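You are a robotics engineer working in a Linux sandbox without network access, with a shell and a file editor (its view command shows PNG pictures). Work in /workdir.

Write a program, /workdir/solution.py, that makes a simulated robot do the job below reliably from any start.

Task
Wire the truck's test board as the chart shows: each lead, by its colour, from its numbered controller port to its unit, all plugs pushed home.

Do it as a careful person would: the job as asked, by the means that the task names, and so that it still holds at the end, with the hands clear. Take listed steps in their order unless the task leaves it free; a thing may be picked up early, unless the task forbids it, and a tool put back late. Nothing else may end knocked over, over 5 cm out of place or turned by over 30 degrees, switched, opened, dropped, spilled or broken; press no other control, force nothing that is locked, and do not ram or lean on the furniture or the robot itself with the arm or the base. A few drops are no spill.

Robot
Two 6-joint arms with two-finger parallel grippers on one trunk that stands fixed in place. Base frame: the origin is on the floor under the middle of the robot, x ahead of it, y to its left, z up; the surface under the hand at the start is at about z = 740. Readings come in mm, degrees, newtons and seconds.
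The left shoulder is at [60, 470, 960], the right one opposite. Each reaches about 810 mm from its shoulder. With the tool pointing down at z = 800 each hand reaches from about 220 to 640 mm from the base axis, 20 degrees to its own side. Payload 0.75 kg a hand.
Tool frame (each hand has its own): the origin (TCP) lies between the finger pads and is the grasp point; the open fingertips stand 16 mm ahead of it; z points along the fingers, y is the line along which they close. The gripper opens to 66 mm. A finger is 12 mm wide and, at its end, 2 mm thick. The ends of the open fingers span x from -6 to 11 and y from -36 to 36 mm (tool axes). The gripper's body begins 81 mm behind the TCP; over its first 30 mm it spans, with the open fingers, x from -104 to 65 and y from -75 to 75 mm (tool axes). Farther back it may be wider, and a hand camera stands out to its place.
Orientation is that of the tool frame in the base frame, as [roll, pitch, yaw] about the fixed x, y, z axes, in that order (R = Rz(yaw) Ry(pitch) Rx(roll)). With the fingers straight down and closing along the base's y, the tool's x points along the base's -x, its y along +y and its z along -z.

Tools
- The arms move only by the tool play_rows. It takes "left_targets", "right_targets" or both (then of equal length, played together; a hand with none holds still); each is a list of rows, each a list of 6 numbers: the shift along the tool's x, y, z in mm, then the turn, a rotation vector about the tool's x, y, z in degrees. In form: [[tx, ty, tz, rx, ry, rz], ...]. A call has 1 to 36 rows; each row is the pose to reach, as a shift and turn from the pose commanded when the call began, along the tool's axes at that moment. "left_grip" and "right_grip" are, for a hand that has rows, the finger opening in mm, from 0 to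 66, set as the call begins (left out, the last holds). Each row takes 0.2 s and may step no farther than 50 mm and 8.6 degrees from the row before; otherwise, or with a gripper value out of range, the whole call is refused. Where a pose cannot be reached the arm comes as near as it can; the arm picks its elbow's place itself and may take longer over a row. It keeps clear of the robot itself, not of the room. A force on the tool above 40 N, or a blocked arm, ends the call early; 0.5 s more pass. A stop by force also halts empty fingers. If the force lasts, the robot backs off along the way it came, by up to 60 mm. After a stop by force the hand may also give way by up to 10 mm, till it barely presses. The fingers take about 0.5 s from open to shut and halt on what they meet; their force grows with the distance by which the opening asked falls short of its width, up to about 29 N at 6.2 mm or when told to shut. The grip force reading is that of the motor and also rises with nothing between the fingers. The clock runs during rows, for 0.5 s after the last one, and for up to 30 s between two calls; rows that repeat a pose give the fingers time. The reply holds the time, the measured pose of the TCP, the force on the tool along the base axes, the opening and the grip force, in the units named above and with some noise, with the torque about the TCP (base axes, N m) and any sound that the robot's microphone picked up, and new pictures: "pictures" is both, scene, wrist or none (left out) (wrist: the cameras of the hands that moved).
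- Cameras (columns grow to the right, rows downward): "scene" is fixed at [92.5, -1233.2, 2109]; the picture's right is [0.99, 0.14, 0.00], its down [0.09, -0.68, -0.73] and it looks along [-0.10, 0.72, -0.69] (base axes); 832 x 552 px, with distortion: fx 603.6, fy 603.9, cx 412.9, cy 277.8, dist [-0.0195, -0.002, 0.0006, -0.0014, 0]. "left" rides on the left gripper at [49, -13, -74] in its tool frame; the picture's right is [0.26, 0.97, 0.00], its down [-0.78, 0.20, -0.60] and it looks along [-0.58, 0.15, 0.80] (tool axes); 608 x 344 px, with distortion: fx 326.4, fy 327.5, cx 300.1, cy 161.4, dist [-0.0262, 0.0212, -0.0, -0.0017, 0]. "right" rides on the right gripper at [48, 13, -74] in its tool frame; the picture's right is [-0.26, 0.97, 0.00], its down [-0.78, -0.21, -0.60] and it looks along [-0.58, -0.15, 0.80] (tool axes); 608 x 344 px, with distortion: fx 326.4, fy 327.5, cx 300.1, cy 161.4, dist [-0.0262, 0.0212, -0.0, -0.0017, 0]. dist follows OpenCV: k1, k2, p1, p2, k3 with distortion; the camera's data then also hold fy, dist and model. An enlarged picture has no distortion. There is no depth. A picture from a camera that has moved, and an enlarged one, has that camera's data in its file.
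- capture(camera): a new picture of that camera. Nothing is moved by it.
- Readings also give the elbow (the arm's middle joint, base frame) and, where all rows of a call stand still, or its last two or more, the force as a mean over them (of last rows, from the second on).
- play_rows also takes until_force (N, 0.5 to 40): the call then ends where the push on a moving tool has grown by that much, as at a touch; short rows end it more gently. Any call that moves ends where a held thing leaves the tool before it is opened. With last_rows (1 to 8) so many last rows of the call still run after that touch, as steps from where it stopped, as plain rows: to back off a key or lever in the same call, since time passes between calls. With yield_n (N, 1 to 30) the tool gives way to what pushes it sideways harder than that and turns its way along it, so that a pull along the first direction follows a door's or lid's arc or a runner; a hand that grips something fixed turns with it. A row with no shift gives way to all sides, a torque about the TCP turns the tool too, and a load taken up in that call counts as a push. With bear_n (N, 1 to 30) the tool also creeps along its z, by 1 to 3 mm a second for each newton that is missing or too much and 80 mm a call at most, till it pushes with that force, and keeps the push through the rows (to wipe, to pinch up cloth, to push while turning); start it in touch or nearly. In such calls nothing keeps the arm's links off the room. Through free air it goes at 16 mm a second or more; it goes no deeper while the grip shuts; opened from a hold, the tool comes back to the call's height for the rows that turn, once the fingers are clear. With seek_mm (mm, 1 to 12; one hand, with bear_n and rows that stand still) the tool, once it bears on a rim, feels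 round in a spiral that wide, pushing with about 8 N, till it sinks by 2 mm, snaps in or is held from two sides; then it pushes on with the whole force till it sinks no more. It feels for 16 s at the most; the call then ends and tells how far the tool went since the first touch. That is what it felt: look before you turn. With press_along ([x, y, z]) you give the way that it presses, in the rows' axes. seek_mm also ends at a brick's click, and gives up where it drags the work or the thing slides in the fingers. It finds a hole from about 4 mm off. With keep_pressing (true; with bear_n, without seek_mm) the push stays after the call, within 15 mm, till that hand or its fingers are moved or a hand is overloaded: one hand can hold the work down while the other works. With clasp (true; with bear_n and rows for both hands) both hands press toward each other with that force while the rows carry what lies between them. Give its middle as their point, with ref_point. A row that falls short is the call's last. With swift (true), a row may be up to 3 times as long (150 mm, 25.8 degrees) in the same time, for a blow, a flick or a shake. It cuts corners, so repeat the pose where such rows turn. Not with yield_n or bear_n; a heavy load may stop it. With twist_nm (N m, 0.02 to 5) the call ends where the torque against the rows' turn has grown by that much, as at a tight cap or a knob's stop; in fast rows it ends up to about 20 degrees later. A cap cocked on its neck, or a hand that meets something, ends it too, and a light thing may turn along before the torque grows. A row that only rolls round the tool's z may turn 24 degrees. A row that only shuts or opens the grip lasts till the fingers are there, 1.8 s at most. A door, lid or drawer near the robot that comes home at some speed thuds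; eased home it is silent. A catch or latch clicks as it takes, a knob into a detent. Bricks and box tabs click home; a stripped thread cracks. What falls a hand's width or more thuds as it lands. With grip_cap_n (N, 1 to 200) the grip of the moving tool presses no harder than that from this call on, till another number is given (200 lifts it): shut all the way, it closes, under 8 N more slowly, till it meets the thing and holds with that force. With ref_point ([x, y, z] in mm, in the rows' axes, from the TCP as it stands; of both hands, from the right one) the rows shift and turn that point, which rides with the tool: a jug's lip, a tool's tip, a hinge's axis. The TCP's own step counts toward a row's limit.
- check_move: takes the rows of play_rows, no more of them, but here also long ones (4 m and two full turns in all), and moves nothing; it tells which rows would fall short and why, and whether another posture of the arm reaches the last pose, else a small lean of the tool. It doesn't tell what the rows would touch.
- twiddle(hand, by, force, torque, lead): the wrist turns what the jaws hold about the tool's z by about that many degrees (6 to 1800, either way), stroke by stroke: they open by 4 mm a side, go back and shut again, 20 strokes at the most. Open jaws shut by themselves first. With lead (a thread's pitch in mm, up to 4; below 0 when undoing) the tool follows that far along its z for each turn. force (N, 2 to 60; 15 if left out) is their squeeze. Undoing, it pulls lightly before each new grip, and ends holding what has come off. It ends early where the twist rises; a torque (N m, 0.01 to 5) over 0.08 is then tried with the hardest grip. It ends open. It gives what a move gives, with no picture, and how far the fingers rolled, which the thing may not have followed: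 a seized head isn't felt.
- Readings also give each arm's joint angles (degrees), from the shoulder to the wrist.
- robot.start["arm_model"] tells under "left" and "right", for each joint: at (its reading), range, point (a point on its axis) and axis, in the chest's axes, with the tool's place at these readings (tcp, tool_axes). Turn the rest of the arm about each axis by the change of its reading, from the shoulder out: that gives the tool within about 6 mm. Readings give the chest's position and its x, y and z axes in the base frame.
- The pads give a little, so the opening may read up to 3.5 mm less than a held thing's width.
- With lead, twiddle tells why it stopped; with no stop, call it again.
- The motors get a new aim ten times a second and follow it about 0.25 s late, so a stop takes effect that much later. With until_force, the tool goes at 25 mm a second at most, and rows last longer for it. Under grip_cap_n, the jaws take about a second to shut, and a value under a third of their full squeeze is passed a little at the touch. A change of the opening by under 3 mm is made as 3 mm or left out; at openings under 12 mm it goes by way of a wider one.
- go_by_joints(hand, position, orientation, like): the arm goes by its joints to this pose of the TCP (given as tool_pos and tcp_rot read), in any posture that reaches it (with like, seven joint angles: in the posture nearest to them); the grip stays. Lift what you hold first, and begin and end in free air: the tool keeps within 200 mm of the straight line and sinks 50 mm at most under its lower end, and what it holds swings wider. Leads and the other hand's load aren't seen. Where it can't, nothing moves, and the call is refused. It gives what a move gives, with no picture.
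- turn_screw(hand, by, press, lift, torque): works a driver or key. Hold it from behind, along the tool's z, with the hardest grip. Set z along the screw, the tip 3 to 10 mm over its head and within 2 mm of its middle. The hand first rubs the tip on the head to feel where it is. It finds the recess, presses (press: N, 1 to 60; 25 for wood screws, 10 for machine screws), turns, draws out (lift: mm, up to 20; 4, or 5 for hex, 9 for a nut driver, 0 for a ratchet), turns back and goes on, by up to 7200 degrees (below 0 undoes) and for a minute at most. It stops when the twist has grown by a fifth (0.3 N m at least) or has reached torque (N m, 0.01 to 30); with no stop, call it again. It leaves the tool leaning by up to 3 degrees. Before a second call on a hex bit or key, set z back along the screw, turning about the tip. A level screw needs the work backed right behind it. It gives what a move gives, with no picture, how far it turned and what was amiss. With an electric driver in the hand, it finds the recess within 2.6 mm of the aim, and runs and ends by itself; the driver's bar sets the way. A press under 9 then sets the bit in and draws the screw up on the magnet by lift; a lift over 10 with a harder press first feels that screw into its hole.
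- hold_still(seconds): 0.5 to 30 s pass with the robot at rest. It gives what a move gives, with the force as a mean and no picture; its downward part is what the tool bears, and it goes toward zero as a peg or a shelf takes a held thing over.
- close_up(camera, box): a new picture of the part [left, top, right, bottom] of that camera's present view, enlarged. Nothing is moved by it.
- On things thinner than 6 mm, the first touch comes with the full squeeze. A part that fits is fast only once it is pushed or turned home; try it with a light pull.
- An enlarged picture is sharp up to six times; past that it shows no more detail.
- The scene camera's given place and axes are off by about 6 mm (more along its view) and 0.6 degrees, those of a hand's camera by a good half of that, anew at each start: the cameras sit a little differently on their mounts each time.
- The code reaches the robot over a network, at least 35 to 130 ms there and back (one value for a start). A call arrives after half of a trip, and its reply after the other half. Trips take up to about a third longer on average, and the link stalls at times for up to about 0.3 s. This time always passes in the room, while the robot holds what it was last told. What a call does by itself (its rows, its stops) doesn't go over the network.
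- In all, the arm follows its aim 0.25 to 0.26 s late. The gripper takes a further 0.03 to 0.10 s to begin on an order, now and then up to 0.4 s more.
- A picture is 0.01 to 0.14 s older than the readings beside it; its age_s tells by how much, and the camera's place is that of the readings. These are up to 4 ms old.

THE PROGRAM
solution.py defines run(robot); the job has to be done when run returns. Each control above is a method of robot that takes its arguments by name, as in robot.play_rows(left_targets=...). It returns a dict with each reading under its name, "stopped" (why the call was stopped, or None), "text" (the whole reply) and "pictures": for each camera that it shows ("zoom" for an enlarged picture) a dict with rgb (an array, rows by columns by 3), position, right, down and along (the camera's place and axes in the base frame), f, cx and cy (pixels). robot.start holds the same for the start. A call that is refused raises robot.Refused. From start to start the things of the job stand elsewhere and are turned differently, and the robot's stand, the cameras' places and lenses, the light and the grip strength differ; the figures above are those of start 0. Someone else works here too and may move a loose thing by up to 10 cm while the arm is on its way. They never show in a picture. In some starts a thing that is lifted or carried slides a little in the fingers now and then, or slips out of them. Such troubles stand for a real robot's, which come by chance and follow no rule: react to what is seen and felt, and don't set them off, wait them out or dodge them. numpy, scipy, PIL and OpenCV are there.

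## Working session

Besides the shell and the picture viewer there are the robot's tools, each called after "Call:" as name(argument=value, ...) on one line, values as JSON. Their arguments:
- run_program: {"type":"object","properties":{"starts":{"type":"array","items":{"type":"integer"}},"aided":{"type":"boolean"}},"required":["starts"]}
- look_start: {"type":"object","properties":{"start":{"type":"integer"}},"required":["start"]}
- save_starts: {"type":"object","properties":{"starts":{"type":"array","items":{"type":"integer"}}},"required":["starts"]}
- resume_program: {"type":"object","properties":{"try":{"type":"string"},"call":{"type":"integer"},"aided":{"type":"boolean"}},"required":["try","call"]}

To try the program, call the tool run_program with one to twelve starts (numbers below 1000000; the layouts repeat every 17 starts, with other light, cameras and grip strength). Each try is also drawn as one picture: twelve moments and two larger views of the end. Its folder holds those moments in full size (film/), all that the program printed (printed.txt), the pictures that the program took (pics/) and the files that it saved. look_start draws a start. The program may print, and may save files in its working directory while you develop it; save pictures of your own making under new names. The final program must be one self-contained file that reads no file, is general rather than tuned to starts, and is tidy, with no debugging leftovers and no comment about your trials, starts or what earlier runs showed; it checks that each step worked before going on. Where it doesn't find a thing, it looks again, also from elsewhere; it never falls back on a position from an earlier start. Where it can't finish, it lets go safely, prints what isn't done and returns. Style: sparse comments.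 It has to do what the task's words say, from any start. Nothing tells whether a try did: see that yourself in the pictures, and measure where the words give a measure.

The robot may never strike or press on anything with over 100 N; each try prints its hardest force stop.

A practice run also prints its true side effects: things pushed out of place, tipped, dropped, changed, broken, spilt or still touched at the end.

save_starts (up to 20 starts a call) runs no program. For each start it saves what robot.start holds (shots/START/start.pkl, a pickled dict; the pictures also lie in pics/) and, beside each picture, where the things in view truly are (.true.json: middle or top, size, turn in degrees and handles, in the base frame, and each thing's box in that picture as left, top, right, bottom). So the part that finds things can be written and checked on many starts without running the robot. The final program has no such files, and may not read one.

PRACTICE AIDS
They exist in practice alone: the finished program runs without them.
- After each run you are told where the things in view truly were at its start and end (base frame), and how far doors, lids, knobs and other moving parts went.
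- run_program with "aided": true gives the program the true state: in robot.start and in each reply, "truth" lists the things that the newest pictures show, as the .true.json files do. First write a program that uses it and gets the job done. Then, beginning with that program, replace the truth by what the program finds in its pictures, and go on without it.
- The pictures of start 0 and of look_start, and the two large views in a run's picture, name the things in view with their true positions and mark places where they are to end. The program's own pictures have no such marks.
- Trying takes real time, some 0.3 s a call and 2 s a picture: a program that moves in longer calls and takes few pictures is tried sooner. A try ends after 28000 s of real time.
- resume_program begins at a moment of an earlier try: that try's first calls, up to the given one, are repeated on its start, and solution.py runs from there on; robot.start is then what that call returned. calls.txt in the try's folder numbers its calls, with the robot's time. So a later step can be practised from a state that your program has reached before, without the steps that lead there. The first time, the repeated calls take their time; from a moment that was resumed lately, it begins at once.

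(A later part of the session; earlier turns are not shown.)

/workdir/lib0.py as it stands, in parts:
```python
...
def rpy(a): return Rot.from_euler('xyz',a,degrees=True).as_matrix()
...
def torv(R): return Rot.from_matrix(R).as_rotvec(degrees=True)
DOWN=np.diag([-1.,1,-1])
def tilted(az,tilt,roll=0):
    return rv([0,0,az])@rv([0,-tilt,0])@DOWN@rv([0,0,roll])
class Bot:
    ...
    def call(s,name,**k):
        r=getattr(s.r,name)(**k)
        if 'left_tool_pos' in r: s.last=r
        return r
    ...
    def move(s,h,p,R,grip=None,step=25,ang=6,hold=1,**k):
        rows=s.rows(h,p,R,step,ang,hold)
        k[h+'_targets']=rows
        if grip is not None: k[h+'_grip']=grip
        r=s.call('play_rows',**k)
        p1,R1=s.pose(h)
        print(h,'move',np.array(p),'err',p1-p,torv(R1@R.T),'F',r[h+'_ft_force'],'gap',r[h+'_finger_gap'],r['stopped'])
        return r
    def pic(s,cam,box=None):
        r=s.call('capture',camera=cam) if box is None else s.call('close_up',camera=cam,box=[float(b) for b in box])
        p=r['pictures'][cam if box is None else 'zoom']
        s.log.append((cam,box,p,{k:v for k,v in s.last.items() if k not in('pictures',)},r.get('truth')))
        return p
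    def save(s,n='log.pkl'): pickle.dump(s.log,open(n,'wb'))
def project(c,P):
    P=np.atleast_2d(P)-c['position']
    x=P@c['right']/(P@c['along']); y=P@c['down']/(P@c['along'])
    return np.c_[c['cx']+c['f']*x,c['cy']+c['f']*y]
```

Call:
run_program(starts=[0], aided=true)

```text
start 0: the program ran to its end; ended at 11 s after 15 calls; force stops 0; side effects: none; picture: runs/002_start0/film.png
truly, at the start (base frame, mm): orange lead middle [363.0, 22.0, 743.0]; orange plug middle [376.0, 194.0, 746.0], turned -84.0 degrees; orange plug middle [351.0, -150.0, 746.0], turned -107.0 degrees; yellow lead middle [277.0, 9.0, 743.0]; yellow plug middle [273.0, 182.0, 746.0], turned -79.0 degrees; yellow plug middle [279.0, -163.0, 746.0], turned -108.0 degrees; red lead middle [428.0, 51.0, 743.0]; red plug middle [444.0, 224.0, 746.0], turned -70.0 degrees; red plug middle [411.0, -120.0, 746.0], turned -125.0 degrees; blue lead middle [378.0, -67.0, 743.0]; blue plug middle [408.0, 103.0, 746.0], turned -67.0 degrees; blue plug middle [338.0, -234.0, 746.0], turned -127.0 degrees; test board middle [572.0, -1.0, 768.0], turned -95.0 degrees; printed battery cover middle [430.0, 360.0, 749.0], turned -85.0 degrees
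truly, at the end (base frame, mm): orange lead middle [363.0, 22.0, 743.0]; orange plug middle [376.0, 194.0, 746.0], turned -84.0 degrees; orange plug middle [351.0, -150.0, 746.0], turned -107.0 degrees; yellow lead middle [277.0, 9.0, 743.0]; yellow plug middle [273.0, 182.0, 746.0], turned -79.0 degrees; yellow plug middle [279.0, -163.0, 746.0], turned -108.0 degrees; red lead middle [428.0, 51.0, 743.0]; red plug middle [444.0, 224.0, 746.0], turned -70.0 degrees; red plug middle [411.0, -120.0, 746.0], turned -125.0 degrees; blue lead middle [378.0, -67.0, 743.0]; blue plug middle [408.0, 103.0, 746.0], turned -67.0 degrees; blue plug middle [338.0, -234.0, 746.0], turned -127.0 degrees; test board middle [572.0, -1.0, 768.0], turned -95.0 degrees; leaf spring middle [630.0, -474.0, 767.0], turned -90.0 degrees; printed battery cover middle [430.0, 360.0, 749.0], turned -85.0 degrees; spring rest middle [630.0, -500.0, 752.0], turned -90.0 degrees
, 752.0]}, {'name': 'blue lead', 'centre': [378.0, -67.0, 743.0], 'corners': [[344.0, -217.0, 746.0], [344.0, -217.0, 746.0], [403.0, 86.0, 746.0], [403.0, 86.0, 746.0]], 'top_z': 746.0}, {'name': 'blue plug', 'centre': [408.0, 103.0, 746.0], 'size': [12.0, 12.0, 40.0], 'yaw': -67.0, 'tilt': 90, 'foot_top_z': [740.0, 752.0]}, {'name': 'blue plug', 'centre': [338.0, -234.0, 746.0], 'size': [12.0, 12.0, 40.0], 'yaw': -127.0, 'tilt': 90, 'foot_top_z': [740.0, 752.0]}, {'name': 'test board', 'centre': [572.0, -1.0, 768.0], 'size': [520.0, 150.0, 55.0], 'yaw': -95.0, 'tilt': 0, 'foot_top_z': [740.0, 795.0]}, {'name': 'printed battery cover', 'centre': [430.0, 360.0, 749.0], 'size': [44.0, 72.0, 18.0], 'yaw': -85.0, 'tilt': 0, 'foot_top_z': [740.0, 758.0]}]
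right move [ 430 -130  860] err [-5.4  0.1  2.1] [ 0.04  0.14 -0.1 ] F [-5.1, -3.9, 0.3] gap 66.1 None
clock: 2.4
left_tool_pos: [267.8, 110.9, 1077.5]
left_tcp_rot: [179.5, -0.4, 179.9]
left_ft_force: [-0.2, -1.2, -0.3]
left_moment: [-0.09, -0.02, 0.02]
left_finger_gap: 66.1
left_grasp_force: 0.2
left_joint angles: [59.9, 11.7, 0.0, 71.4, 0.1, 97.5, 59.8]
left_elbow: [120.1, 367.0, 1242.1]
right_tool_pos: [424.6, -129.9, 862.1]
right_tcp_rot: [179.9, -0.1, -150.1]
right_ft_force: [-5.1, -3.9, 0.3]
right_moment: [-0.08, 0.05, -0.02]
right_finger_gap: 66.1
right_grasp_force: 0.1
right_joint angles: [42.9, 34.8, 0.0, 76.8, 0.2, 68.5, 12.9]
right_elbow: [221.0, -320.1, 1172.0]
right joints allow a turn about the tool's z of: [160.0, -180.0]
chest position: [0.1, -0.0, 960.1]
chest axes: [[1.0, 0.0, 0.0], [0.0, 1.0, 0.0], [0.0, 0.0, 1.0]]
right move [ 430 -130  860] err [0.7 0.2 0.8] [ 0.32 -0.16  0.  ] F [-3.8, -2.2, 0.1] gap 66.1 None
dict_keys(['stopped', 'text', '3.03 times; it has an f, cx and cy of its own', 'truth', 'pictures']) 3.03 times; it has an f, cx and cy of its own {'position': array([ 382.4, -142.5,  934.4]), 'right': array([-0.26,  0.96,  0.  ]), 'down': array([0.77, 0.21, 0.6 ]), 'along': array([ 0.58,  0.16, -0.8 ]), 'f': 989.0, 'cx': 303.7, 'cy': 187.5, 'age_s': 0.029, 'rgb': (346, 608, 3)}
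right move [ 480 -100  850] err [2.5 2.7 0.6] [-0.27  0.17  0.18] F [-2.6, -1.3, 1.4] gap 66.1 None
right move [ 400 -135  800] err [  0.7  -5.3 -14.8] [-1.15  1.01  0.1 ] F [4.4, 5.7, -3.2] gap 66.1 None
right move [ 400 -135  800] err [-1.3  0.1 -0.8] [ 0.22 -0.01 -0.1 ] F [4.2, 5.0, -2.5] gap 66.1 None
right move [ 370 -125  780] err [ 2.8 -0.3  3.3] [ 0.16 -0.23 -0.6 ] F [3.9, 4.1, -2.5] gap 66.1 None
```

```bash
cd /workdir; ls -R runs/002_start0 | head -60; cat runs/002_start0/calls.txt | cut -c1-200; cat > grid.py <<'E'
import sys,cv2,numpy as np,glob
# grid.py out cols width files...
out,cols,w=sys.argv[1],int(sys.argv[2]),int(sys.argv[3])
ims=[]
for f in sys.argv[4:]:
    im=cv2.imread(f)
    if 'scene' not in f and 'film' not in f and '/v/' not in f and not f.startswith('v/'): im=im[::-1,::-1].copy()
    h=int(w*0.6)
    s=min(w/im.shape[1],h/im.shape[0]); im=cv2.resize(im,None,fx=s,fy=s,interpolation=cv2.INTER_AREA)
    o=np.zeros((h,w,3),np.uint8); o[:im.shape[0],:im.shape[1]]=im[:h,:w]
    cv2.putText(o,f.split('/')[-1][:-4],(3,14),0,.5,(0,255,255),1); ims.append(o)
while len(ims)%cols: ims.append(ims[0]*0)
cv2.imwrite(out,np.vstack([np.hstack(ims[i:i+cols]) for i in range(0,len(ims),cols)]))
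E
python3 grid.py v/a.png 2 608 runs/002_start0/pics/0{0[1-9],1*}_*.png
```

```text
runs/002_start0:
calls.txt
film
film.png
log.pkl
pics
printed.txt
solution.py

runs/002_start0/film:
00_0s.png
01_0s.png
02_5s.png
03_5s.png
04_5s.png
05_5s.png
06_11s.png
07_11s.png
08_11s.png
09_11s.png
10_11s.png
11_11s.png

runs/002_start0/pics:
000_left.json
000_left.png
000_right.json
000_right.png
000_scene.json
000_scene.png
003_right.json
003_right.png
004_zoom.json
004_zoom.png
006_right.json
006_right.png
008_zoom.json
008_zoom.png
009_zoom.json
009_zoom.png
012_right.json
012_right.png
015_right.json
015_right.png
016_zoom.json
016_zoom.png
017_zoom.json
017_zoom.png
1 2.4 s play_rows
2 3.4 s play_rows
3 3.5 s capture
4 3.5 s close_up
5 5.0 s play_rows
6 5.0 s capture
7 5.1 s close_up
8 5.2 s close_up
9 8.4 s play_rows
10 9.4 s play_rows
11 9.5 s capture
12 11.1 s play_rows
13 11.2 s capture
14 11.3 s close_up
15 11.4 s close_up
```

View /workdir/v/a.png

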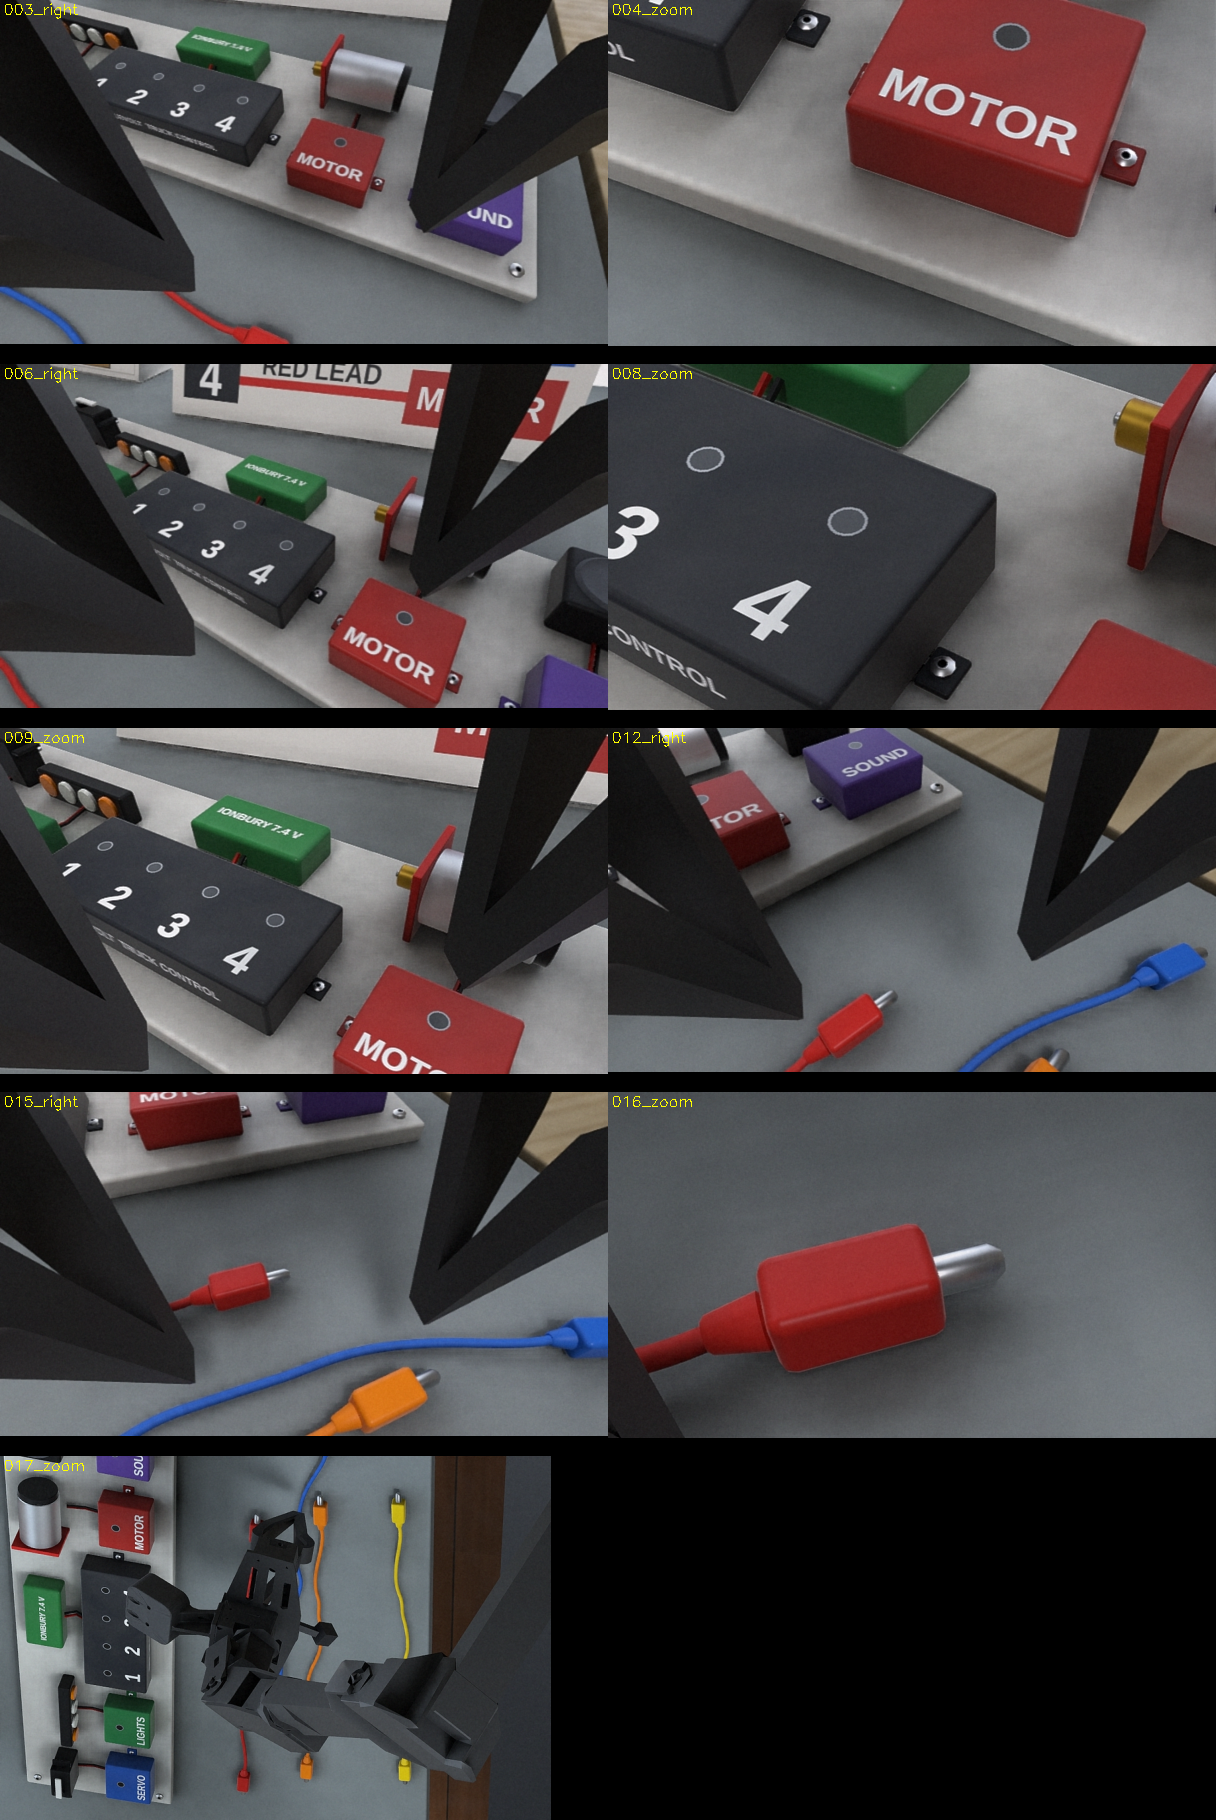

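```bash
cd /workdir; cat >> lib0.py <<'E'
SIDE={'left':1,'right':-1}
L1,L2,L3=305.85,300.0,199.7
OFF=11.23
LIM=np.array([[-175,175],[-104,70],[2,178],[-175,175],[-105,126],[-175,175]],float)
BASE=np.array([[0,0,1.],[0,1,0],[-1,0,0]])
def Rx(a):
    c,s=np.cos(np.radians(a)),np.sin(np.radians(a)); return np.array([[1,0,0],[0,c,-s],[0,s,c]])
def Ry(a):
    c,s=np.cos(np.radians(a)),np.sin(np.radians(a)); return np.array([[c,0,s],[0,1,0],[-s,0,c]])
def Rz(a):
    c,s=np.cos(np.radians(a)),np.sin(np.radians(a)); return np.array([[c,-s,0],[s,c,0],[0,0,1]])
def fk(h,q):
    m=-SIDE[h]
    A=Rz(m*q[0]); sh=np.array([60,470.*SIDE[h],960])
    el=sh+A@Ry(q[1]+OFF)@[0,0,L1]
    F=A@Ry(q[1]+q[2]-90)
    w=el+F[:,0]*L2
    R=F@Rx(m*q[3])@Ry(q[4])@Rx(m*q[5])@BASE
    return w+R[:,2]*L3,R
def ik(h,p,R,near=None):
    m=-SIDE[h]
    w=np.asarray(p)-R[:,2]*L3-[60,470.*SIDE[h],960]
    d=np.linalg.norm(w)
    if d>L1+L2-0.5: return None
    head=np.degrees(np.arctan2(w[1],w[0]))
    a=np.degrees(np.arctan2(np.hypot(w[0],w[1]),w[2]))-np.degrees(np.arccos((L1*L1+d*d-L2*L2)/(2*L1*d)))
    b=180-np.degrees(np.arccos((L1*L1+L2*L2-d*d)/(2*L1*L2)))
    q1=a-OFF; q2=b+OFF
    M=(Rz(head)@Ry(q1+q2-90)).T@R@BASE.T
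    p5=np.degrees(np.arccos(np.clip(M[0,0],-1,1)))
    r4=np.degrees(np.arctan2(M[1,0],-M[2,0])); r6=np.degrees(np.arctan2(M[0,1],M[0,2]))
    wrap=lambda x:(x+180)%360-180
    S=[np.array([m*head,q1,q2,m*r4,p5,m*r6]),np.array([m*head,q1,q2,wrap(m*r4+180),-p5,wrap(m*r6+180)])]
    if near is None: return S
    return min(S,key=lambda q:np.abs(q-near).sum())
def joints(r,h): return np.delete(np.array(r[h+'_joint angles']),2)
E
cat > t.py <<'E'
from lib0 import *
L=pickle.load(open('runs/002_start0/log.pkl','rb'))
for cam,box,p,r,tr in L:
    for h in ['left','right']:
        q=joints(r,h); P,R=fk(h,q)
        print(h,P-r[h+'_tool_pos'],torv(R@rpy(r[h+'_tcp_rot']).T),ik(h,r[h+'_tool_pos'],rpy(r[h+'_tcp_rot']),q)-q)
    print(p['position'],p['along'].tolist())
E
python3 t.py | head -12
cat lib0.py > solution.py; cat >> solution.py <<'E'
def run(robot):
    b=Bot(robot)
    T=[t for t in robot.start['truth'] if t['name']=='test board'][0]
    c=np.array(T['centre']); c[2]=0
    for h in ['right','left']:
        s=SIDE[h]
        for (x,y,z,az,tl,roll) in [(-170,60,960,0,0,0),(-120,40,900,20,15,0),(-90,20,870,15,30,0),(-130,120,900,-15,20,0),(-60,100,880,30,45,0),(-60,0,870,25,60,0),(-60,150,870,10,55,0),(-200,130,900,20,0,0),(-200,130,900,-30,-10,0)]:
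            p=c+[x,y*s,z]; R=tilted(-s*az+s*15,tl,roll)
            q=ik(h,p,R,joints(b.last,h))
            if q is None: print('skip'); continue
            r=b.call('go_by_joints',hand=h,position=p.tolist(),orientation=Rot.from_matrix(R).as_euler('xyz',degrees=True).tolist(),like=np.insert(q,2,0).tolist())
            print(h,q,joints(r,h)-q,r['clock'],r[h+'_ft_force'])
            b.pic(h)
        b.move(h,[280,300*s,1020],DOWN)
    b.pic('scene')
    u=project(robot.start['pictures']['scene'],T['centre'])[0]
    b.pic('scene',[u[0]-120,u[1]-80,u[0]+120,u[1]+80])
    b.save()
E
```

```text
left [-0.02 -0.02  0.53] [-0.03 -0.01 -0.11] [-0.    0.01  0.09 -0.   -0.07  0.11]
right [0.12 0.03 0.17] [-0.05  0.    0.06] [-0.01 -0.03  0.09  0.04 -0.1   0.04]
[ 382.4 -142.5  934.4] [0.5787, 0.1606, -0.7996]
left [-0.17  0.13  0.02] [ 0.06  0.04 -0.11] [-0.01 -0.01  0.02 -0.   -0.07  0.1 ]
right [-0.06 -0.6  -0.53] [-0.08  0.05 -0.03] [ 0.03 -0.01 -0.08  0.03 -0.01 -0.01]
[ 428.7 -125.3  915. ] [0.6396, 0.3389, -0.69]
left [-0.17  0.13  0.02] [ 0.06  0.04 -0.11] [-0.01 -0.01  0.02 -0.   -0.07  0.1 ]
right [-0.06 -0.6  -0.53] [-0.08  0.05 -0.03] [ 0.03 -0.01 -0.08  0.03 -0.01 -0.01]
[ 428.9 -125.1  914.9] [0.6406, 0.3397, -0.6886]
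left [-0.17  0.13  0.02] [ 0.06  0.04 -0.11] [-0.01 -0.01  0.02 -0.   -0.07  0.1 ]
right [-0.06 -0.6  -0.53] [-0.08  0.05 -0.03] [ 0.03 -0.01 -0.08  0.03 -0.01 -0.01]
[ 428.8 -125.2  914.8] [0.6411, 0.3401, -0.688]
```

Call:
run_program(starts=[0,2,11], aided=true)

```text
start 0: the program ran to its end; ended at 33 s after 40 calls; force stops 0; side effects: none; picture: runs/003_start0/film.png
truly, at the start (base frame, mm): orange lead middle [363.0, 22.0, 743.0]; orange plug middle [376.0, 194.0, 746.0], turned -84.0 degrees; orange plug middle [351.0, -150.0, 746.0], turned -107.0 degrees; yellow lead middle [277.0, 9.0, 743.0]; yellow plug middle [273.0, 182.0, 746.0], turned -79.0 degrees; yellow plug middle [279.0, -163.0, 746.0], turned -108.0 degrees; red lead middle [428.0, 51.0, 743.0]; red plug middle [444.0, 224.0, 746.0], turned -70.0 degrees; red plug middle [411.0, -120.0, 746.0], turned -125.0 degrees; blue lead middle [378.0, -67.0, 743.0]; blue plug middle [408.0, 103.0, 746.0], turned -67.0 degrees; blue plug middle [338.0, -234.0, 746.0], turned -127.0 degrees; test board middle [572.0, -1.0, 768.0], turned -95.0 degrees; printed battery cover middle [430.0, 360.0, 749.0], turned -85.0 degrees
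truly, at the end (base frame, mm): orange lead middle [363.0, 22.0, 743.0]; orange plug middle [376.0, 194.0, 746.0], turned -84.0 degrees; orange plug middle [351.0, -150.0, 746.0], turned -107.0 degrees; yellow lead middle [277.0, 9.0, 743.0]; yellow plug middle [273.0, 182.0, 746.0], turned -79.0 degrees; yellow plug middle [279.0, -163.0, 746.0], turned -108.0 degrees; red lead middle [428.0, 51.0, 743.0]; red plug middle [444.0, 224.0, 746.0], turned -70.0 degrees; red plug middle [411.0, -120.0, 746.0], turned -125.0 degrees; blue lead middle [378.0, -67.0, 743.0]; blue plug middle [408.0, 103.0, 746.0], turned -67.0 degrees; blue plug middle [338.0, -234.0, 746.0], turned -127.0 degrees; printed battery cover middle [430.0, 360.0, 749.0], turned -85.0 degrees; spares box right front ear middle [375.0, 437.0, 741.0], turned to -0.0 degrees (shut 90.0, open 0.0); spares box right side middle [464.0, 437.0, 741.0], turned to -0.0 degrees (shut 90.0, open 0.0); spares box inner wall middle [316.0, 550.0, 741.0], turned to -0.0 degrees (shut 90.0, open 0.0)
truly, parts that move: spares box right front ear turns from 90 (shut) to 0 (open) degrees: -0 at the start, -0 to -0 on the way, -0 at the end; spares box right side turns from 90 (shut) to 0 (open) degrees: -0 at the start, -0 to -0 on the way, -0 at the end; spares box right back ear turns from 90 (shut) to 0 (open) degrees: 0 at the start, 0 to 0 on the way, 0 at the end; spares box right lid wing turns from 90 (shut) to 0 (open) degrees: 0 at the start, 0 to 0 on the way, 0 at the end; spares box back wall turns from 90 (shut) to 0 (open) degrees: -0 at the start, -0 to -0 on the way, -0 at the end; spares box front wall turns from 90 (shut) to 0 (open) degrees: -0 at the start, -0 to -0 on the way, -0 at the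 end; spares box inner wall turns from 90 (shut) to 0 (open) degrees: -0 at the start, -0 to -0 on the way, -0 at the end
right [50.1  38.44 51.23  0.   90.33 65.1 ] [ 0.1   0.06  1.17  0.1   0.07 -0.5 ] 1.2 [-6.1, -6.3, -1.8]
right [ 51.27  42.88  56.01 -11.41  70.97  49.04] [-0.27  0.52 -0.21  0.31  0.53  0.26] 2.4 [0.6, 0.6, 2.0]
right [ 54.34  47.74  56.69 -27.94  60.13  65.15] [-0.24  0.26  0.21  0.74  0.37 -0.45] 3.6 [-0.8, -1.3, 1.6]
right [ 49.88  33.4   74.06 -20.97  70.17  86.66] [ 0.22  2.7  -0.06 -0.03 -0.57 -0.36] 4.8 [4.0, 6.8, -2.2]
right [ 46.49  31.39  91.72 -54.55  26.96  74.8 ] [ 0.21  2.71 -0.12  0.25  0.54  0.2 ] 6.6 [3.7, 4.2, -2.5]
right [ 57.31  47.45  72.36 -77.43  40.71 102.07] [-0.21  0.25  0.74  1.23 -0.31 -0.97] 7.9 [-1.8, -5.2, 2.4]
right [ 49.06  32.93  97.59 -79.43  42.43 114.17] [ 0.14  2.67 -0.19  0.23 -0.33 -0.17] 9.3 [3.5, 3.6, -3.0]
right [47.37 24.94 85.99  0.   69.07 42.37] [ 0.13  2.56  0.71  0.   -0.27 -0.07] 11.7 [0.6, 0.5, -3.2]
right [43.06 25.13 86.3  10.7  69.24 84.2 ] [ 0.14  2.27  0.4  -0.2  -0.14 -0.4 ] 13.1 [1.7, 1.2, -2.1]
right move [ 280 -300 1020] err [-1.8  0.   3.7] [ 0.9  -0.61 -0.7 ] F [2.5, 3.3, 0.0] gap 66.1 None
left [50.24 38.89 50.42 -0.   90.69 65.24] [ 0.16  0.21  0.88  0.    0.31 -0.14] 17.4 [-6.0, 6.1, -1.2]
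left [ 51.4   43.3   55.25 -11.41  71.33  49.1 ] [-0.2   0.3   0.05  0.41  0.27  0.2 ] 18.6 [2.3, -0.6, 2.5]
left [ 54.46  48.15  55.9  -27.86  60.52  65.07] [-0.16  0.35 -0.1   0.46  0.28 -0.27] 19.8 [1.1, -1.3, 1.9]
left [ 50.03  33.71  73.52 -20.95  70.43  86.71] [ 0.07  2.79 -0.22 -0.05 -0.43 -0.71] 21.1 [4.9, -5.7, -1.0]
left [ 46.66  31.62  91.29 -54.31  27.19  74.64] [ 0.24  2.78 -0.09  0.21  0.41  0.16] 22.8 [4.1, -5.5, -2.1]
left [ 57.43  47.76  71.73 -77.04  40.88 101.64] [-0.23  0.04  1.07  1.04 -0.58 -0.54] 24.1 [-3.3, 6.6, 1.8]
left [ 49.23  33.14  97.17 -79.13  42.6  113.91] [ 0.17  2.76 -0.17 -0.07 -0.3   0.39] 25.5 [3.1, -4.0, -2.1]
left [47.54 25.21 85.55 -0.   69.24 42.54] [ 0.16  2.49  0.85 -0.5  -0.44  0.36] 28.0 [-0.3, -0.4, -3.1]
left [43.24 25.38 85.89 10.69 69.37 84.41] [ 0.26  2.22  0.41 -0.49 -0.17 -0.41] 29.5 [2.3, -2.2, -2.3]
left move [ 280  300 1020] err [-2.3 -1.3  6.8] [-1.3  -0.21  0.8 ] F [4.3, -3.9, 0.6] gap 66.1 None

start 2: the program ran to its end; ended at 34 s after 40 calls; force stops 0; side effects: none; picture: runs/003_start2/film.png
truly, at the start (base frame, mm): orange lead middle [356.0, 6.0, 743.0]; orange plug middle [344.0, 178.0, 746.0], turned -77.0 degrees; orange plug middle [370.0, -166.0, 746.0], turned -106.0 degrees; yellow lead middle [277.0, -58.0, 743.0]; yellow plug middle [255.0, 113.0, 746.0], turned -73.0 degrees; yellow plug middle [297.0, -230.0, 746.0], turned -102.0 degrees; red lead middle [374.0, 64.0, 743.0]; red plug middle [370.0, 237.0, 746.0], turned -35.0 degrees; red plug middle [378.0, -109.0, 746.0], turned -131.0 degrees; blue lead middle [339.0, -66.0, 743.0]; blue plug middle [341.0, 107.0, 746.0], turned -71.0 degrees; blue plug middle [334.0, -239.0, 746.0], turned -109.0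 degrees; test board middle [494.0, 34.0, 768.0], turned -91.0 degrees; printed battery cover middle [380.0, 360.0, 749.0], turned -85.0 degrees; spares box right front ear middle [325.0, 437.0, 741.0], turned to -0.0 degrees (shut 90.0, open 0.0); spares box right side middle [414.0, 437.0, 741.0], turned to -0.0 degrees (shut 90.0, open 0.0)
truly, at the end (base frame, mm): orange lead middle [356.0, 6.0, 743.0]; orange plug middle [344.0, 178.0, 746.0], turned -77.0 degrees; orange plug middle [370.0, -166.0, 746.0], turned -106.0 degrees; yellow lead middle [277.0, -58.0, 743.0]; yellow plug middle [297.0, -230.0, 746.0], turned -102.0 degrees; red lead middle [374.0, 64.0, 743.0]; red plug middle [370.0, 237.0, 746.0], turned -35.0 degrees; red plug middle [378.0, -109.0, 746.0], turned -131.0 degrees; blue lead middle [339.0, -66.0, 743.0]; blue plug middle [341.0, 107.0, 746.0], turned -71.0 degrees; blue plug middle [334.0, -239.0, 746.0], turned -109.0 degrees; printed battery cover middle [380.0, 360.0, 749.0], turned -85.0 degrees; spares box right front ear middle [325.0, 437.0, 741.0], turned to -0.0 degrees (shut 90.0, open 0.0); spares box right side middle [414.0, 437.0, 741.0], turned to -0.0 degrees (shut 90.0, open 0.0); spares box wall top middle [295.0, 550.0, 741.0], turned to -0.0 degrees (shut 90.0, open 0.0); spares box inner wall middle [266.0, 550.0, 741.0], turned to -0.0 degrees (shut 90.0, open 0.0)
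truly, parts that move: spares box right front ear turns from 90 (shut) to 0 (open) degrees: -0 at the start, -0 to -0 on the way, -0 at the end; spares box right side turns from 90 (shut) to 0 (open) degrees: -0 at the start, -0 to -0 on the way, -0 at the end; spares box right back ear turns from 90 (shut) to 0 (open) degrees: 0 at the start, 0 to 0 on the way, 0 at the end; spares box inner wall turns from 90 (shut) to 0 (open) degrees: -0 at the start, -0 to -0 on the way, -0 at the end; spares box wall top turns from 90 (shut) to 0 (open) degrees: -0 at the start, -0 to -0 on the way, -0 at the end
right [59.26 33.96 59.07  0.   86.97 74.26] [-0.46 -0.76  0.63  0.    0.73 -1.36] 1.2 [-6.7, -19.0, 6.1]
right [ 60.26  39.18  62.76 -13.09  69.88  58.9 ] [-0.16  0.42 -0.36  0.39  0.72  0.3 ] 2.5 [1.2, 1.2, 2.0]
right [ 63.23  45.18  61.54 -30.28  62.31  74.96] [-0.13  0.22  0.76  0.48  0.09 -0.16] 3.9 [-2.2, -5.1, -0.4]
right [ 59.65  30.19  79.63 -21.17  71.3   96.7 ] [ 0.15  2.71 -0.43 -0.03 -0.3  -0.6 ] 5.2 [3.5, 7.1, -1.5]
right [ 57.11  28.15  97.58 -60.56  32.99  88.65] [ 0.09  2.65 -0.38  1.16  0.31 -0.65] 7.0 [3.1, 6.2, -2.7]
right [ 66.74  46.41  74.45 -75.62  48.38 106.22] [-0.14  0.29  0.85  0.92 -0.18 -0.62] 8.4 [-3.0, -7.3, 1.8]
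right [ 60.18  30.59 102.1  -75.77  50.09 119.56] [ 0.12  2.61 -0.3   0.27 -0.19 -0.26] 10.0 [3.8, 4.9, -3.0]
right [57.97 21.47 91.63  0.   66.9  52.97] [ 0.23  2.53  0.67 -0.5   0.1   0.43] 12.6 [-1.4, -0.8, -3.7]
right [53.51 20.58 93.68 10.95 64.66 93.9 ] [ 0.29  2.32 -0.18 -0.45  0.24 -0.3 ] 14.1 [4.1, 5.6, -0.5]
right move [ 280 -300 1020] err [-1.3  0.5  3.2] [ 1.5   0.09 -1.  ] F [4.9, 3.5, 2.2] gap 66.0 None
left [54.93 21.43 79.68 -0.   78.89 69.93] [-0.13  0.27  0.32 -0.1   0.41 -0.23] 18.2 [-2.4, 3.3, -1.0]
left [ 56.16  27.36  83.36 -13.4   60.42  56.89] [-0.16  0.14  0.04  0.3   0.38  0.51] 19.6 [1.3, -1.0, 2.1]
left [ 59.59  33.3   83.46 -33.19  51.98  77.82] [-0.09  0.3   0.24  0.39  0.22  0.08] 21.0 [-0.2, 0.1, 1.4]
left [ 55.04  20.04  96.44 -22.37  63.54  95.11] [ 0.06  2.36 -0.14 -0.03 -0.64 -0.61] 22.3 [2.4, -5.8, -1.5]
left [ 51.57  20.05 111.8  -70.67  26.52  96.28] [ 0.13  2.15 -0.   -0.43  0.08  0.72] 24.2 [2.4, -4.4, -2.7]
left [ 63.36  36.59  94.08 -86.51  44.12 119.05] [-0.26  0.11  1.12  0.41 -0.72 -0.25] 25.6 [-1.8, 3.5, 2.1]
left [ 54.9   23.05 116.47 -85.17  45.33 127.84] [ 0.3   2.35 -0.37  0.17 -0.23 -0.14] 27.0 [2.4, -4.4, -3.0]
left [ 52.59  12.   106.12  -0.    61.89  47.59] [ 0.11  2.    0.88 -0.2  -0.29  0.21] 29.7 [-0.9, 0.0, -2.9]
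left [ 47.43  11.77 107.11  11.42  61.18  86.91] [ 0.07  1.93  0.09  0.08  0.12 -0.81] 31.2 [3.9, -4.1, -0.5]
left move [ 280  300 1020] err [-2.8 -1.   1.7] [-0.7   0.09  0.9 ] F [2.7, -2.7, -0.3] gap 66.0 None

start 11: the program ran to its end; ended at 31 s after 40 calls; force stops 0; side effects: none; picture: runs/003_start11/film.png
truly, at the start (base frame, mm): orange lead middle [341.0, -34.0, 743.0]; orange plug middle [343.0, 138.0, 746.0], turned -81.0 degrees; orange plug middle [338.0, -207.0, 746.0], turned -110.0 degrees; yellow lead middle [306.0, -55.0, 743.0]; yellow plug middle [307.0, 118.0, 746.0], turned -80.0 degrees; yellow plug middle [304.0, -228.0, 746.0], turned -110.0 degrees; red lead middle [436.0, 44.0, 743.0]; red plug middle [408.0, 209.0, 746.0], turned -81.0 degrees; red plug middle [391.0, -112.0, 749.0], turned 16.0 degrees; blue lead middle [386.0, -54.0, 743.0]; blue plug middle [384.0, 117.0, 746.0], turned -65.0 degrees; blue plug middle [412.0, -224.0, 746.0], turned -103.0 degrees; printed battery cover middle [430.0, 360.0, 749.0], turned -85.0 degrees; spares box right front ear middle [375.0, 437.0, 741.0], turned to -0.0 degrees (shut 90.0, open 0.0); test board middle [554.0, -8.0, 768.0], turned -94.0 degrees; spares box right side middle [464.0, 437.0, 741.0], turned to -0.0 degrees (shut 90.0, open 0.0)
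truly, at the end (base frame, mm): orange lead middle [341.0, -34.0, 743.0]; orange plug middle [343.0, 138.0, 746.0], turned -81.0 degrees; orange plug middle [338.0, -207.0, 746.0], turned -110.0 degrees; yellow lead middle [306.0, -55.0, 743.0]; yellow plug middle [307.0, 118.0, 746.0], turned -80.0 degrees; yellow plug middle [304.0, -228.0, 746.0], turned -110.0 degrees; red lead middle [436.0, 44.0, 743.0]; red plug middle [408.0, 209.0, 746.0], turned -81.0 degrees; red plug middle [391.0, -112.0, 749.0], turned 16.0 degrees; blue lead middle [386.0, -54.0, 743.0]; blue plug middle [384.0, 117.0, 746.0], turned -65.0 degrees; blue plug middle [412.0, -224.0, 746.0], turned -103.0 degrees; printed battery cover middle [430.0, 360.0, 749.0], turned -85.0 degrees; spares box right front ear middle [375.0, 437.0, 741.0], turned to -0.0 degrees (shut 90.0, open 0.0); spares box right side middle [464.0, 437.0, 741.0], turned to -0.0 degrees (shut 90.0, open 0.0); spares box inner wall middle [316.0, 550.0, 741.0], turned to -0.0 degrees (shut 90.0, open 0.0)
truly, parts that move: spares box right front ear turns from 90 (shut) to 0 (open) degrees: -0 at the start, -0 to -0 on the way, -0 at the end; spares box right side turns from 90 (shut) to 0 (open) degrees: -0 at the start, -0 to -0 on the way, -0 at the end; spares box right back ear turns from 90 (shut) to 0 (open) degrees: 0 at the start, 0 to 0 on the way, 0 at the end; spares box inner wall turns from 90 (shut) to 0 (open) degrees: -0 at the start, -0 to -0 on the way, -0 at the end
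right [51.13 33.9  59.18  0.   86.93 66.13] [ 0.07  0.1   1.02  0.    0.27 -0.53] 1.2 [-5.0, -5.5, -1.8]
right [ 52.31  38.79  63.45 -11.85  67.9   50.84] [-0.11  0.31 -0.15  0.55  0.5   0.06] 2.5 [-0.4, 1.4, 2.1]
right [ 55.47  43.91  63.93 -29.18  57.65  68.17] [-0.17  0.49 -0.23  0.68  0.65 -0.47] 3.6 [0.0, 0.3, 1.5]
right [ 50.98  30.11  79.76 -21.32  68.29  88.62] [ 0.12  2.79 -0.16 -0.18 -0.49 -0.22] 4.8 [4.2, 5.5, -1.7]
right [ 47.56  28.67  96.64 -58.58  26.48  79.98] [ 0.04  2.73 -0.24  0.98  0.32 -0.48] 6.4 [3.6, 4.6, -2.5]
right [ 58.6   44.68  77.9  -80.14  41.25 106.55] [-0.2   0.12  0.9   0.84 -0.55 -0.85] 7.7 [-2.6, -4.9, 2.5]
right [ 50.28  30.55 102.18 -81.15  42.96 117.61] [ 0.12  2.65 -0.18  0.25 -0.36 -0.21] 9.0 [3.6, 3.9, -3.8]
right [48.47 21.87 90.99  0.   67.14 43.47] [ 0.23  2.43  0.81 -0.5  -0.34  0.43] 11.4 [-0.1, 0.0, -2.5]
right [43.99 21.96 91.46 10.86 67.12 84.71] [ 0.21  2.34 -0.06 -0.36  0.08 -0.01] 12.8 [2.8, 3.5, -2.1]
right move [ 280 -300 1020] err [-2.8  1.8  3.1] [ 1.3 -0.3 -0.4] F [3.9, 3.8, 0.5] gap 66.0 None
left [52.22 37.22 53.39 -0.   89.39 67.22] [-0.12 -0.02  1.41  0.   -0.09 -0.32] 16.8 [-5.1, 7.7, -1.6]
left [ 53.35  41.88  57.85 -11.83  70.56  51.35] [-0.05  0.32 -0.05  0.23  0.34  0.45] 18.0 [1.5, -2.2, 2.1]
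left [ 56.41  47.03  58.04 -28.59  60.52  67.53] [-0.21  0.37  0.06  0.69  0.38 -0.73] 19.2 [0.4, 0.9, 1.7]
left [ 52.14  32.53  75.57 -21.09  70.34  89.03] [ 0.06  2.57 -0.17  0.09 -0.54 -0.43] 20.4 [4.6, -6.1, -0.6]
left [ 48.93  30.53  93.29 -56.52  28.24  78.54] [ 0.17  2.57 -0.09  0.12  0.46  0.46] 22.0 [3.9, -5.9, -2.3]
left [ 59.52  47.12  73.02 -77.16  42.5  103.19] [-0.02  0.38  0.88  0.86 -0.2  -0.79] 23.2 [-3.2, 5.8, 2.1]
left [ 51.62  32.28  98.84 -78.77  44.22 115.56] [ 0.18  2.62 -0.34  0.17 -0.32 -0.06] 24.6 [4.0, -5.3, -3.1]
left [49.81 24.01 87.51 -0.   68.47 44.81] [ 0.09  2.29  0.89 -0.2  -0.37  0.39] 27.0 [-1.1, 0.6, -3.0]
left [45.44 23.95 88.25 10.79 68.08 86.38] [ 0.26  2.25  0.05 -0.39  0.12 -0.28] 28.3 [3.1, -4.5, -0.5]
left move [ 280  300 1020] err [-1.2  1.   5. ] [-1.5  -0.51  0.79] F [4.3, -2.5, 0.6] gap 66.0 None
```

```bash
cd /workdir; python3 grid.py v/a.png 3 520 $(ls runs/003_start2/pics/*_right.png | tail -9) $(ls runs/003_start2/pics/*_left.png | tail -9 | head -3)
```

```text
(no output)
```

View /workdir/v/a.png

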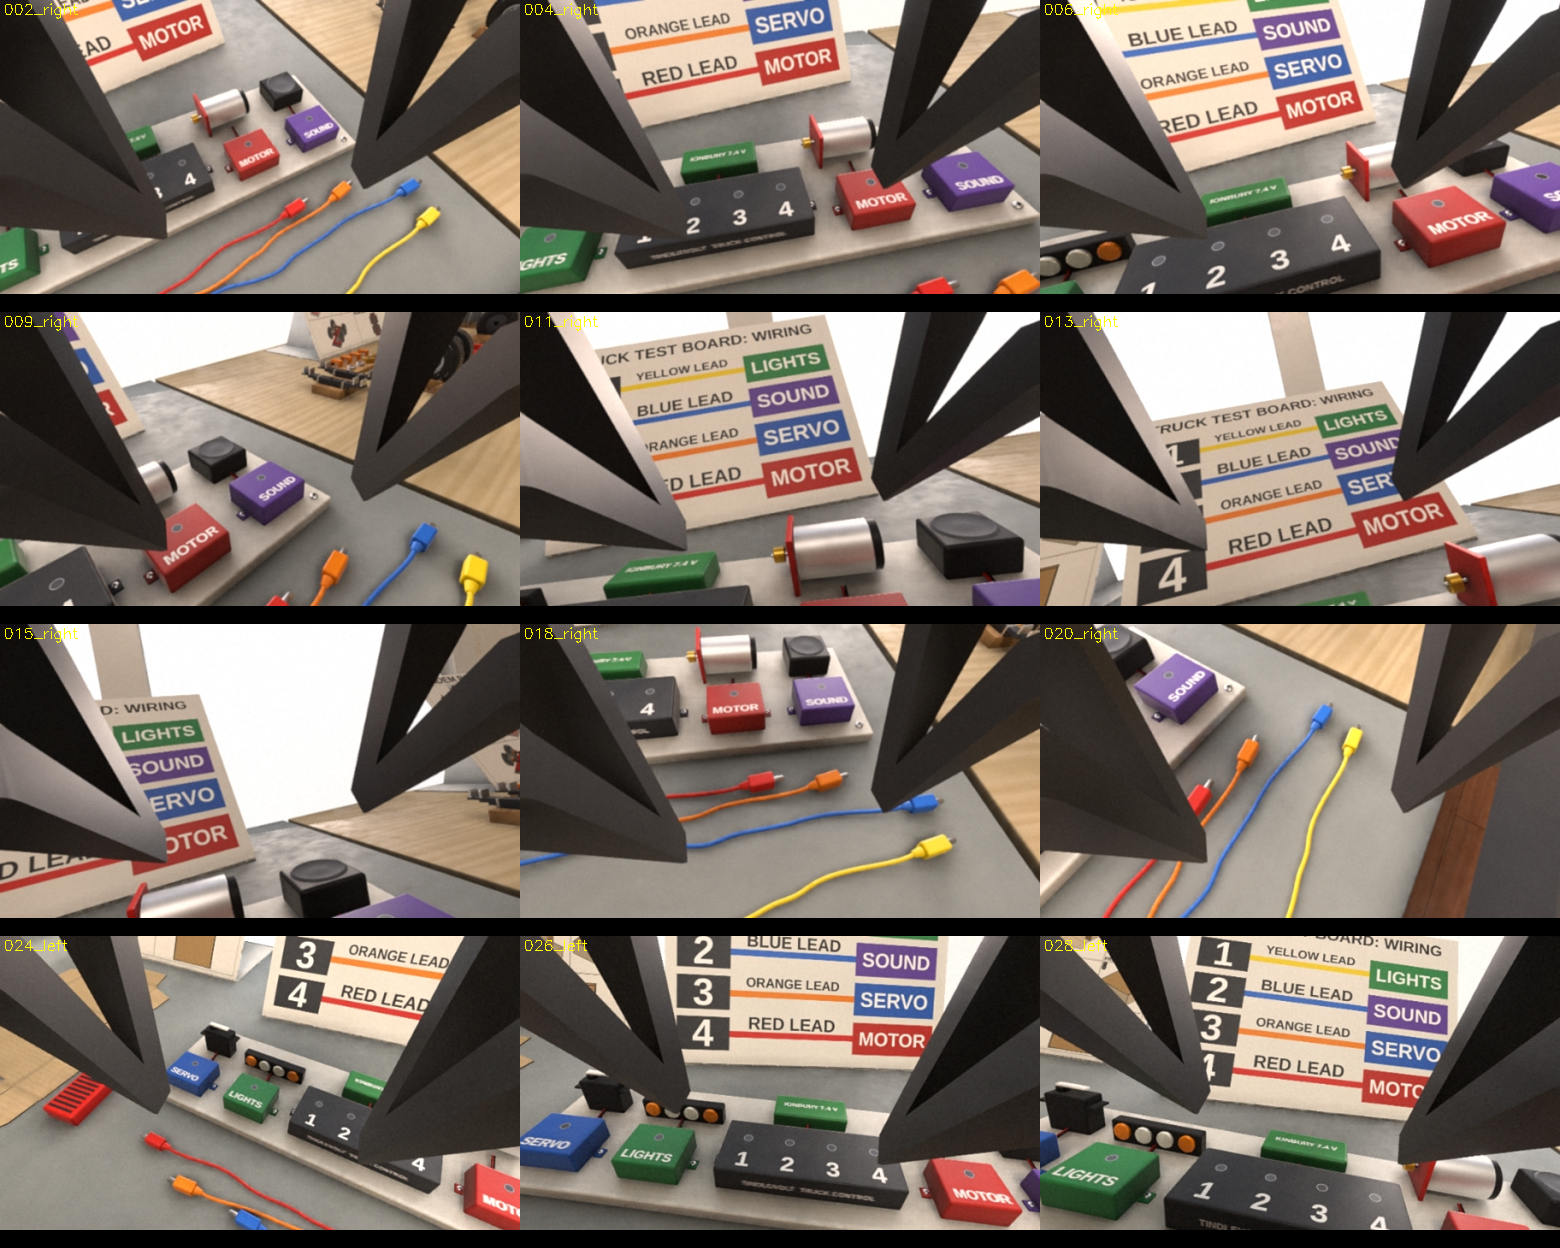

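```bash
cd /workdir; cat > t.py <<'E'
from lib0 import *
outs=[]
for s in [11,0]:
    L=pickle.load(open(f'runs/003_start{s}/log.pkl','rb'))
    cam,box,p,r,tr=L[-1]
    T=[t for t in tr if t['name']=='test board'][0]
    Rb=Rz(T['yaw']+90); c=np.array(T['centre']); c[2]=0
    k=2.6
    U,V=np.meshgrid(np.arange(-290*k,290*k)/k,np.arange(-95*k,95*k)/k)
    P=np.c_[-V.ravel(),-U.ravel(),np.full(U.size,776)]@Rb.T+c
    uv=project(p,P).astype(np.float32).reshape(U.shape+(2,))
    im=cv2.remap(p['rgb'],uv[...,0],uv[...,1],cv2.INTER_CUBIC)[...,::-1].copy()
    for y in range(-280,281,20):
        cv2.line(im,(int((290-y)*k),0),(int((290-y)*k),8),(0,255,255)); cv2.putText(im,str(y),(int((290-y)*k)-14,20),0,.35,(0,255,255))
    for x in range(-80,81,20):
        cv2.line(im,(0,int((95-x)*k)),(8,int((95-x)*k)),(0,255,255)); cv2.putText(im,str(x),(10,int((95-x)*k)+4),0,.35,(0,255,255))
    outs.append(im)
cv2.imwrite('v/a.png',np.vstack(outs))
E
python3 t.py
```

```text
Traceback (most recent call last):
  File "/workdir/t.py", line 6, in <module>
    T=[t for t in tr if t['name']=='test board'][0]
      ~~~~~~~~~~~~~~~~~~~~~~~~~~~~~~~~~~~~~~~~~~^^^
IndexError: list index out of range
```

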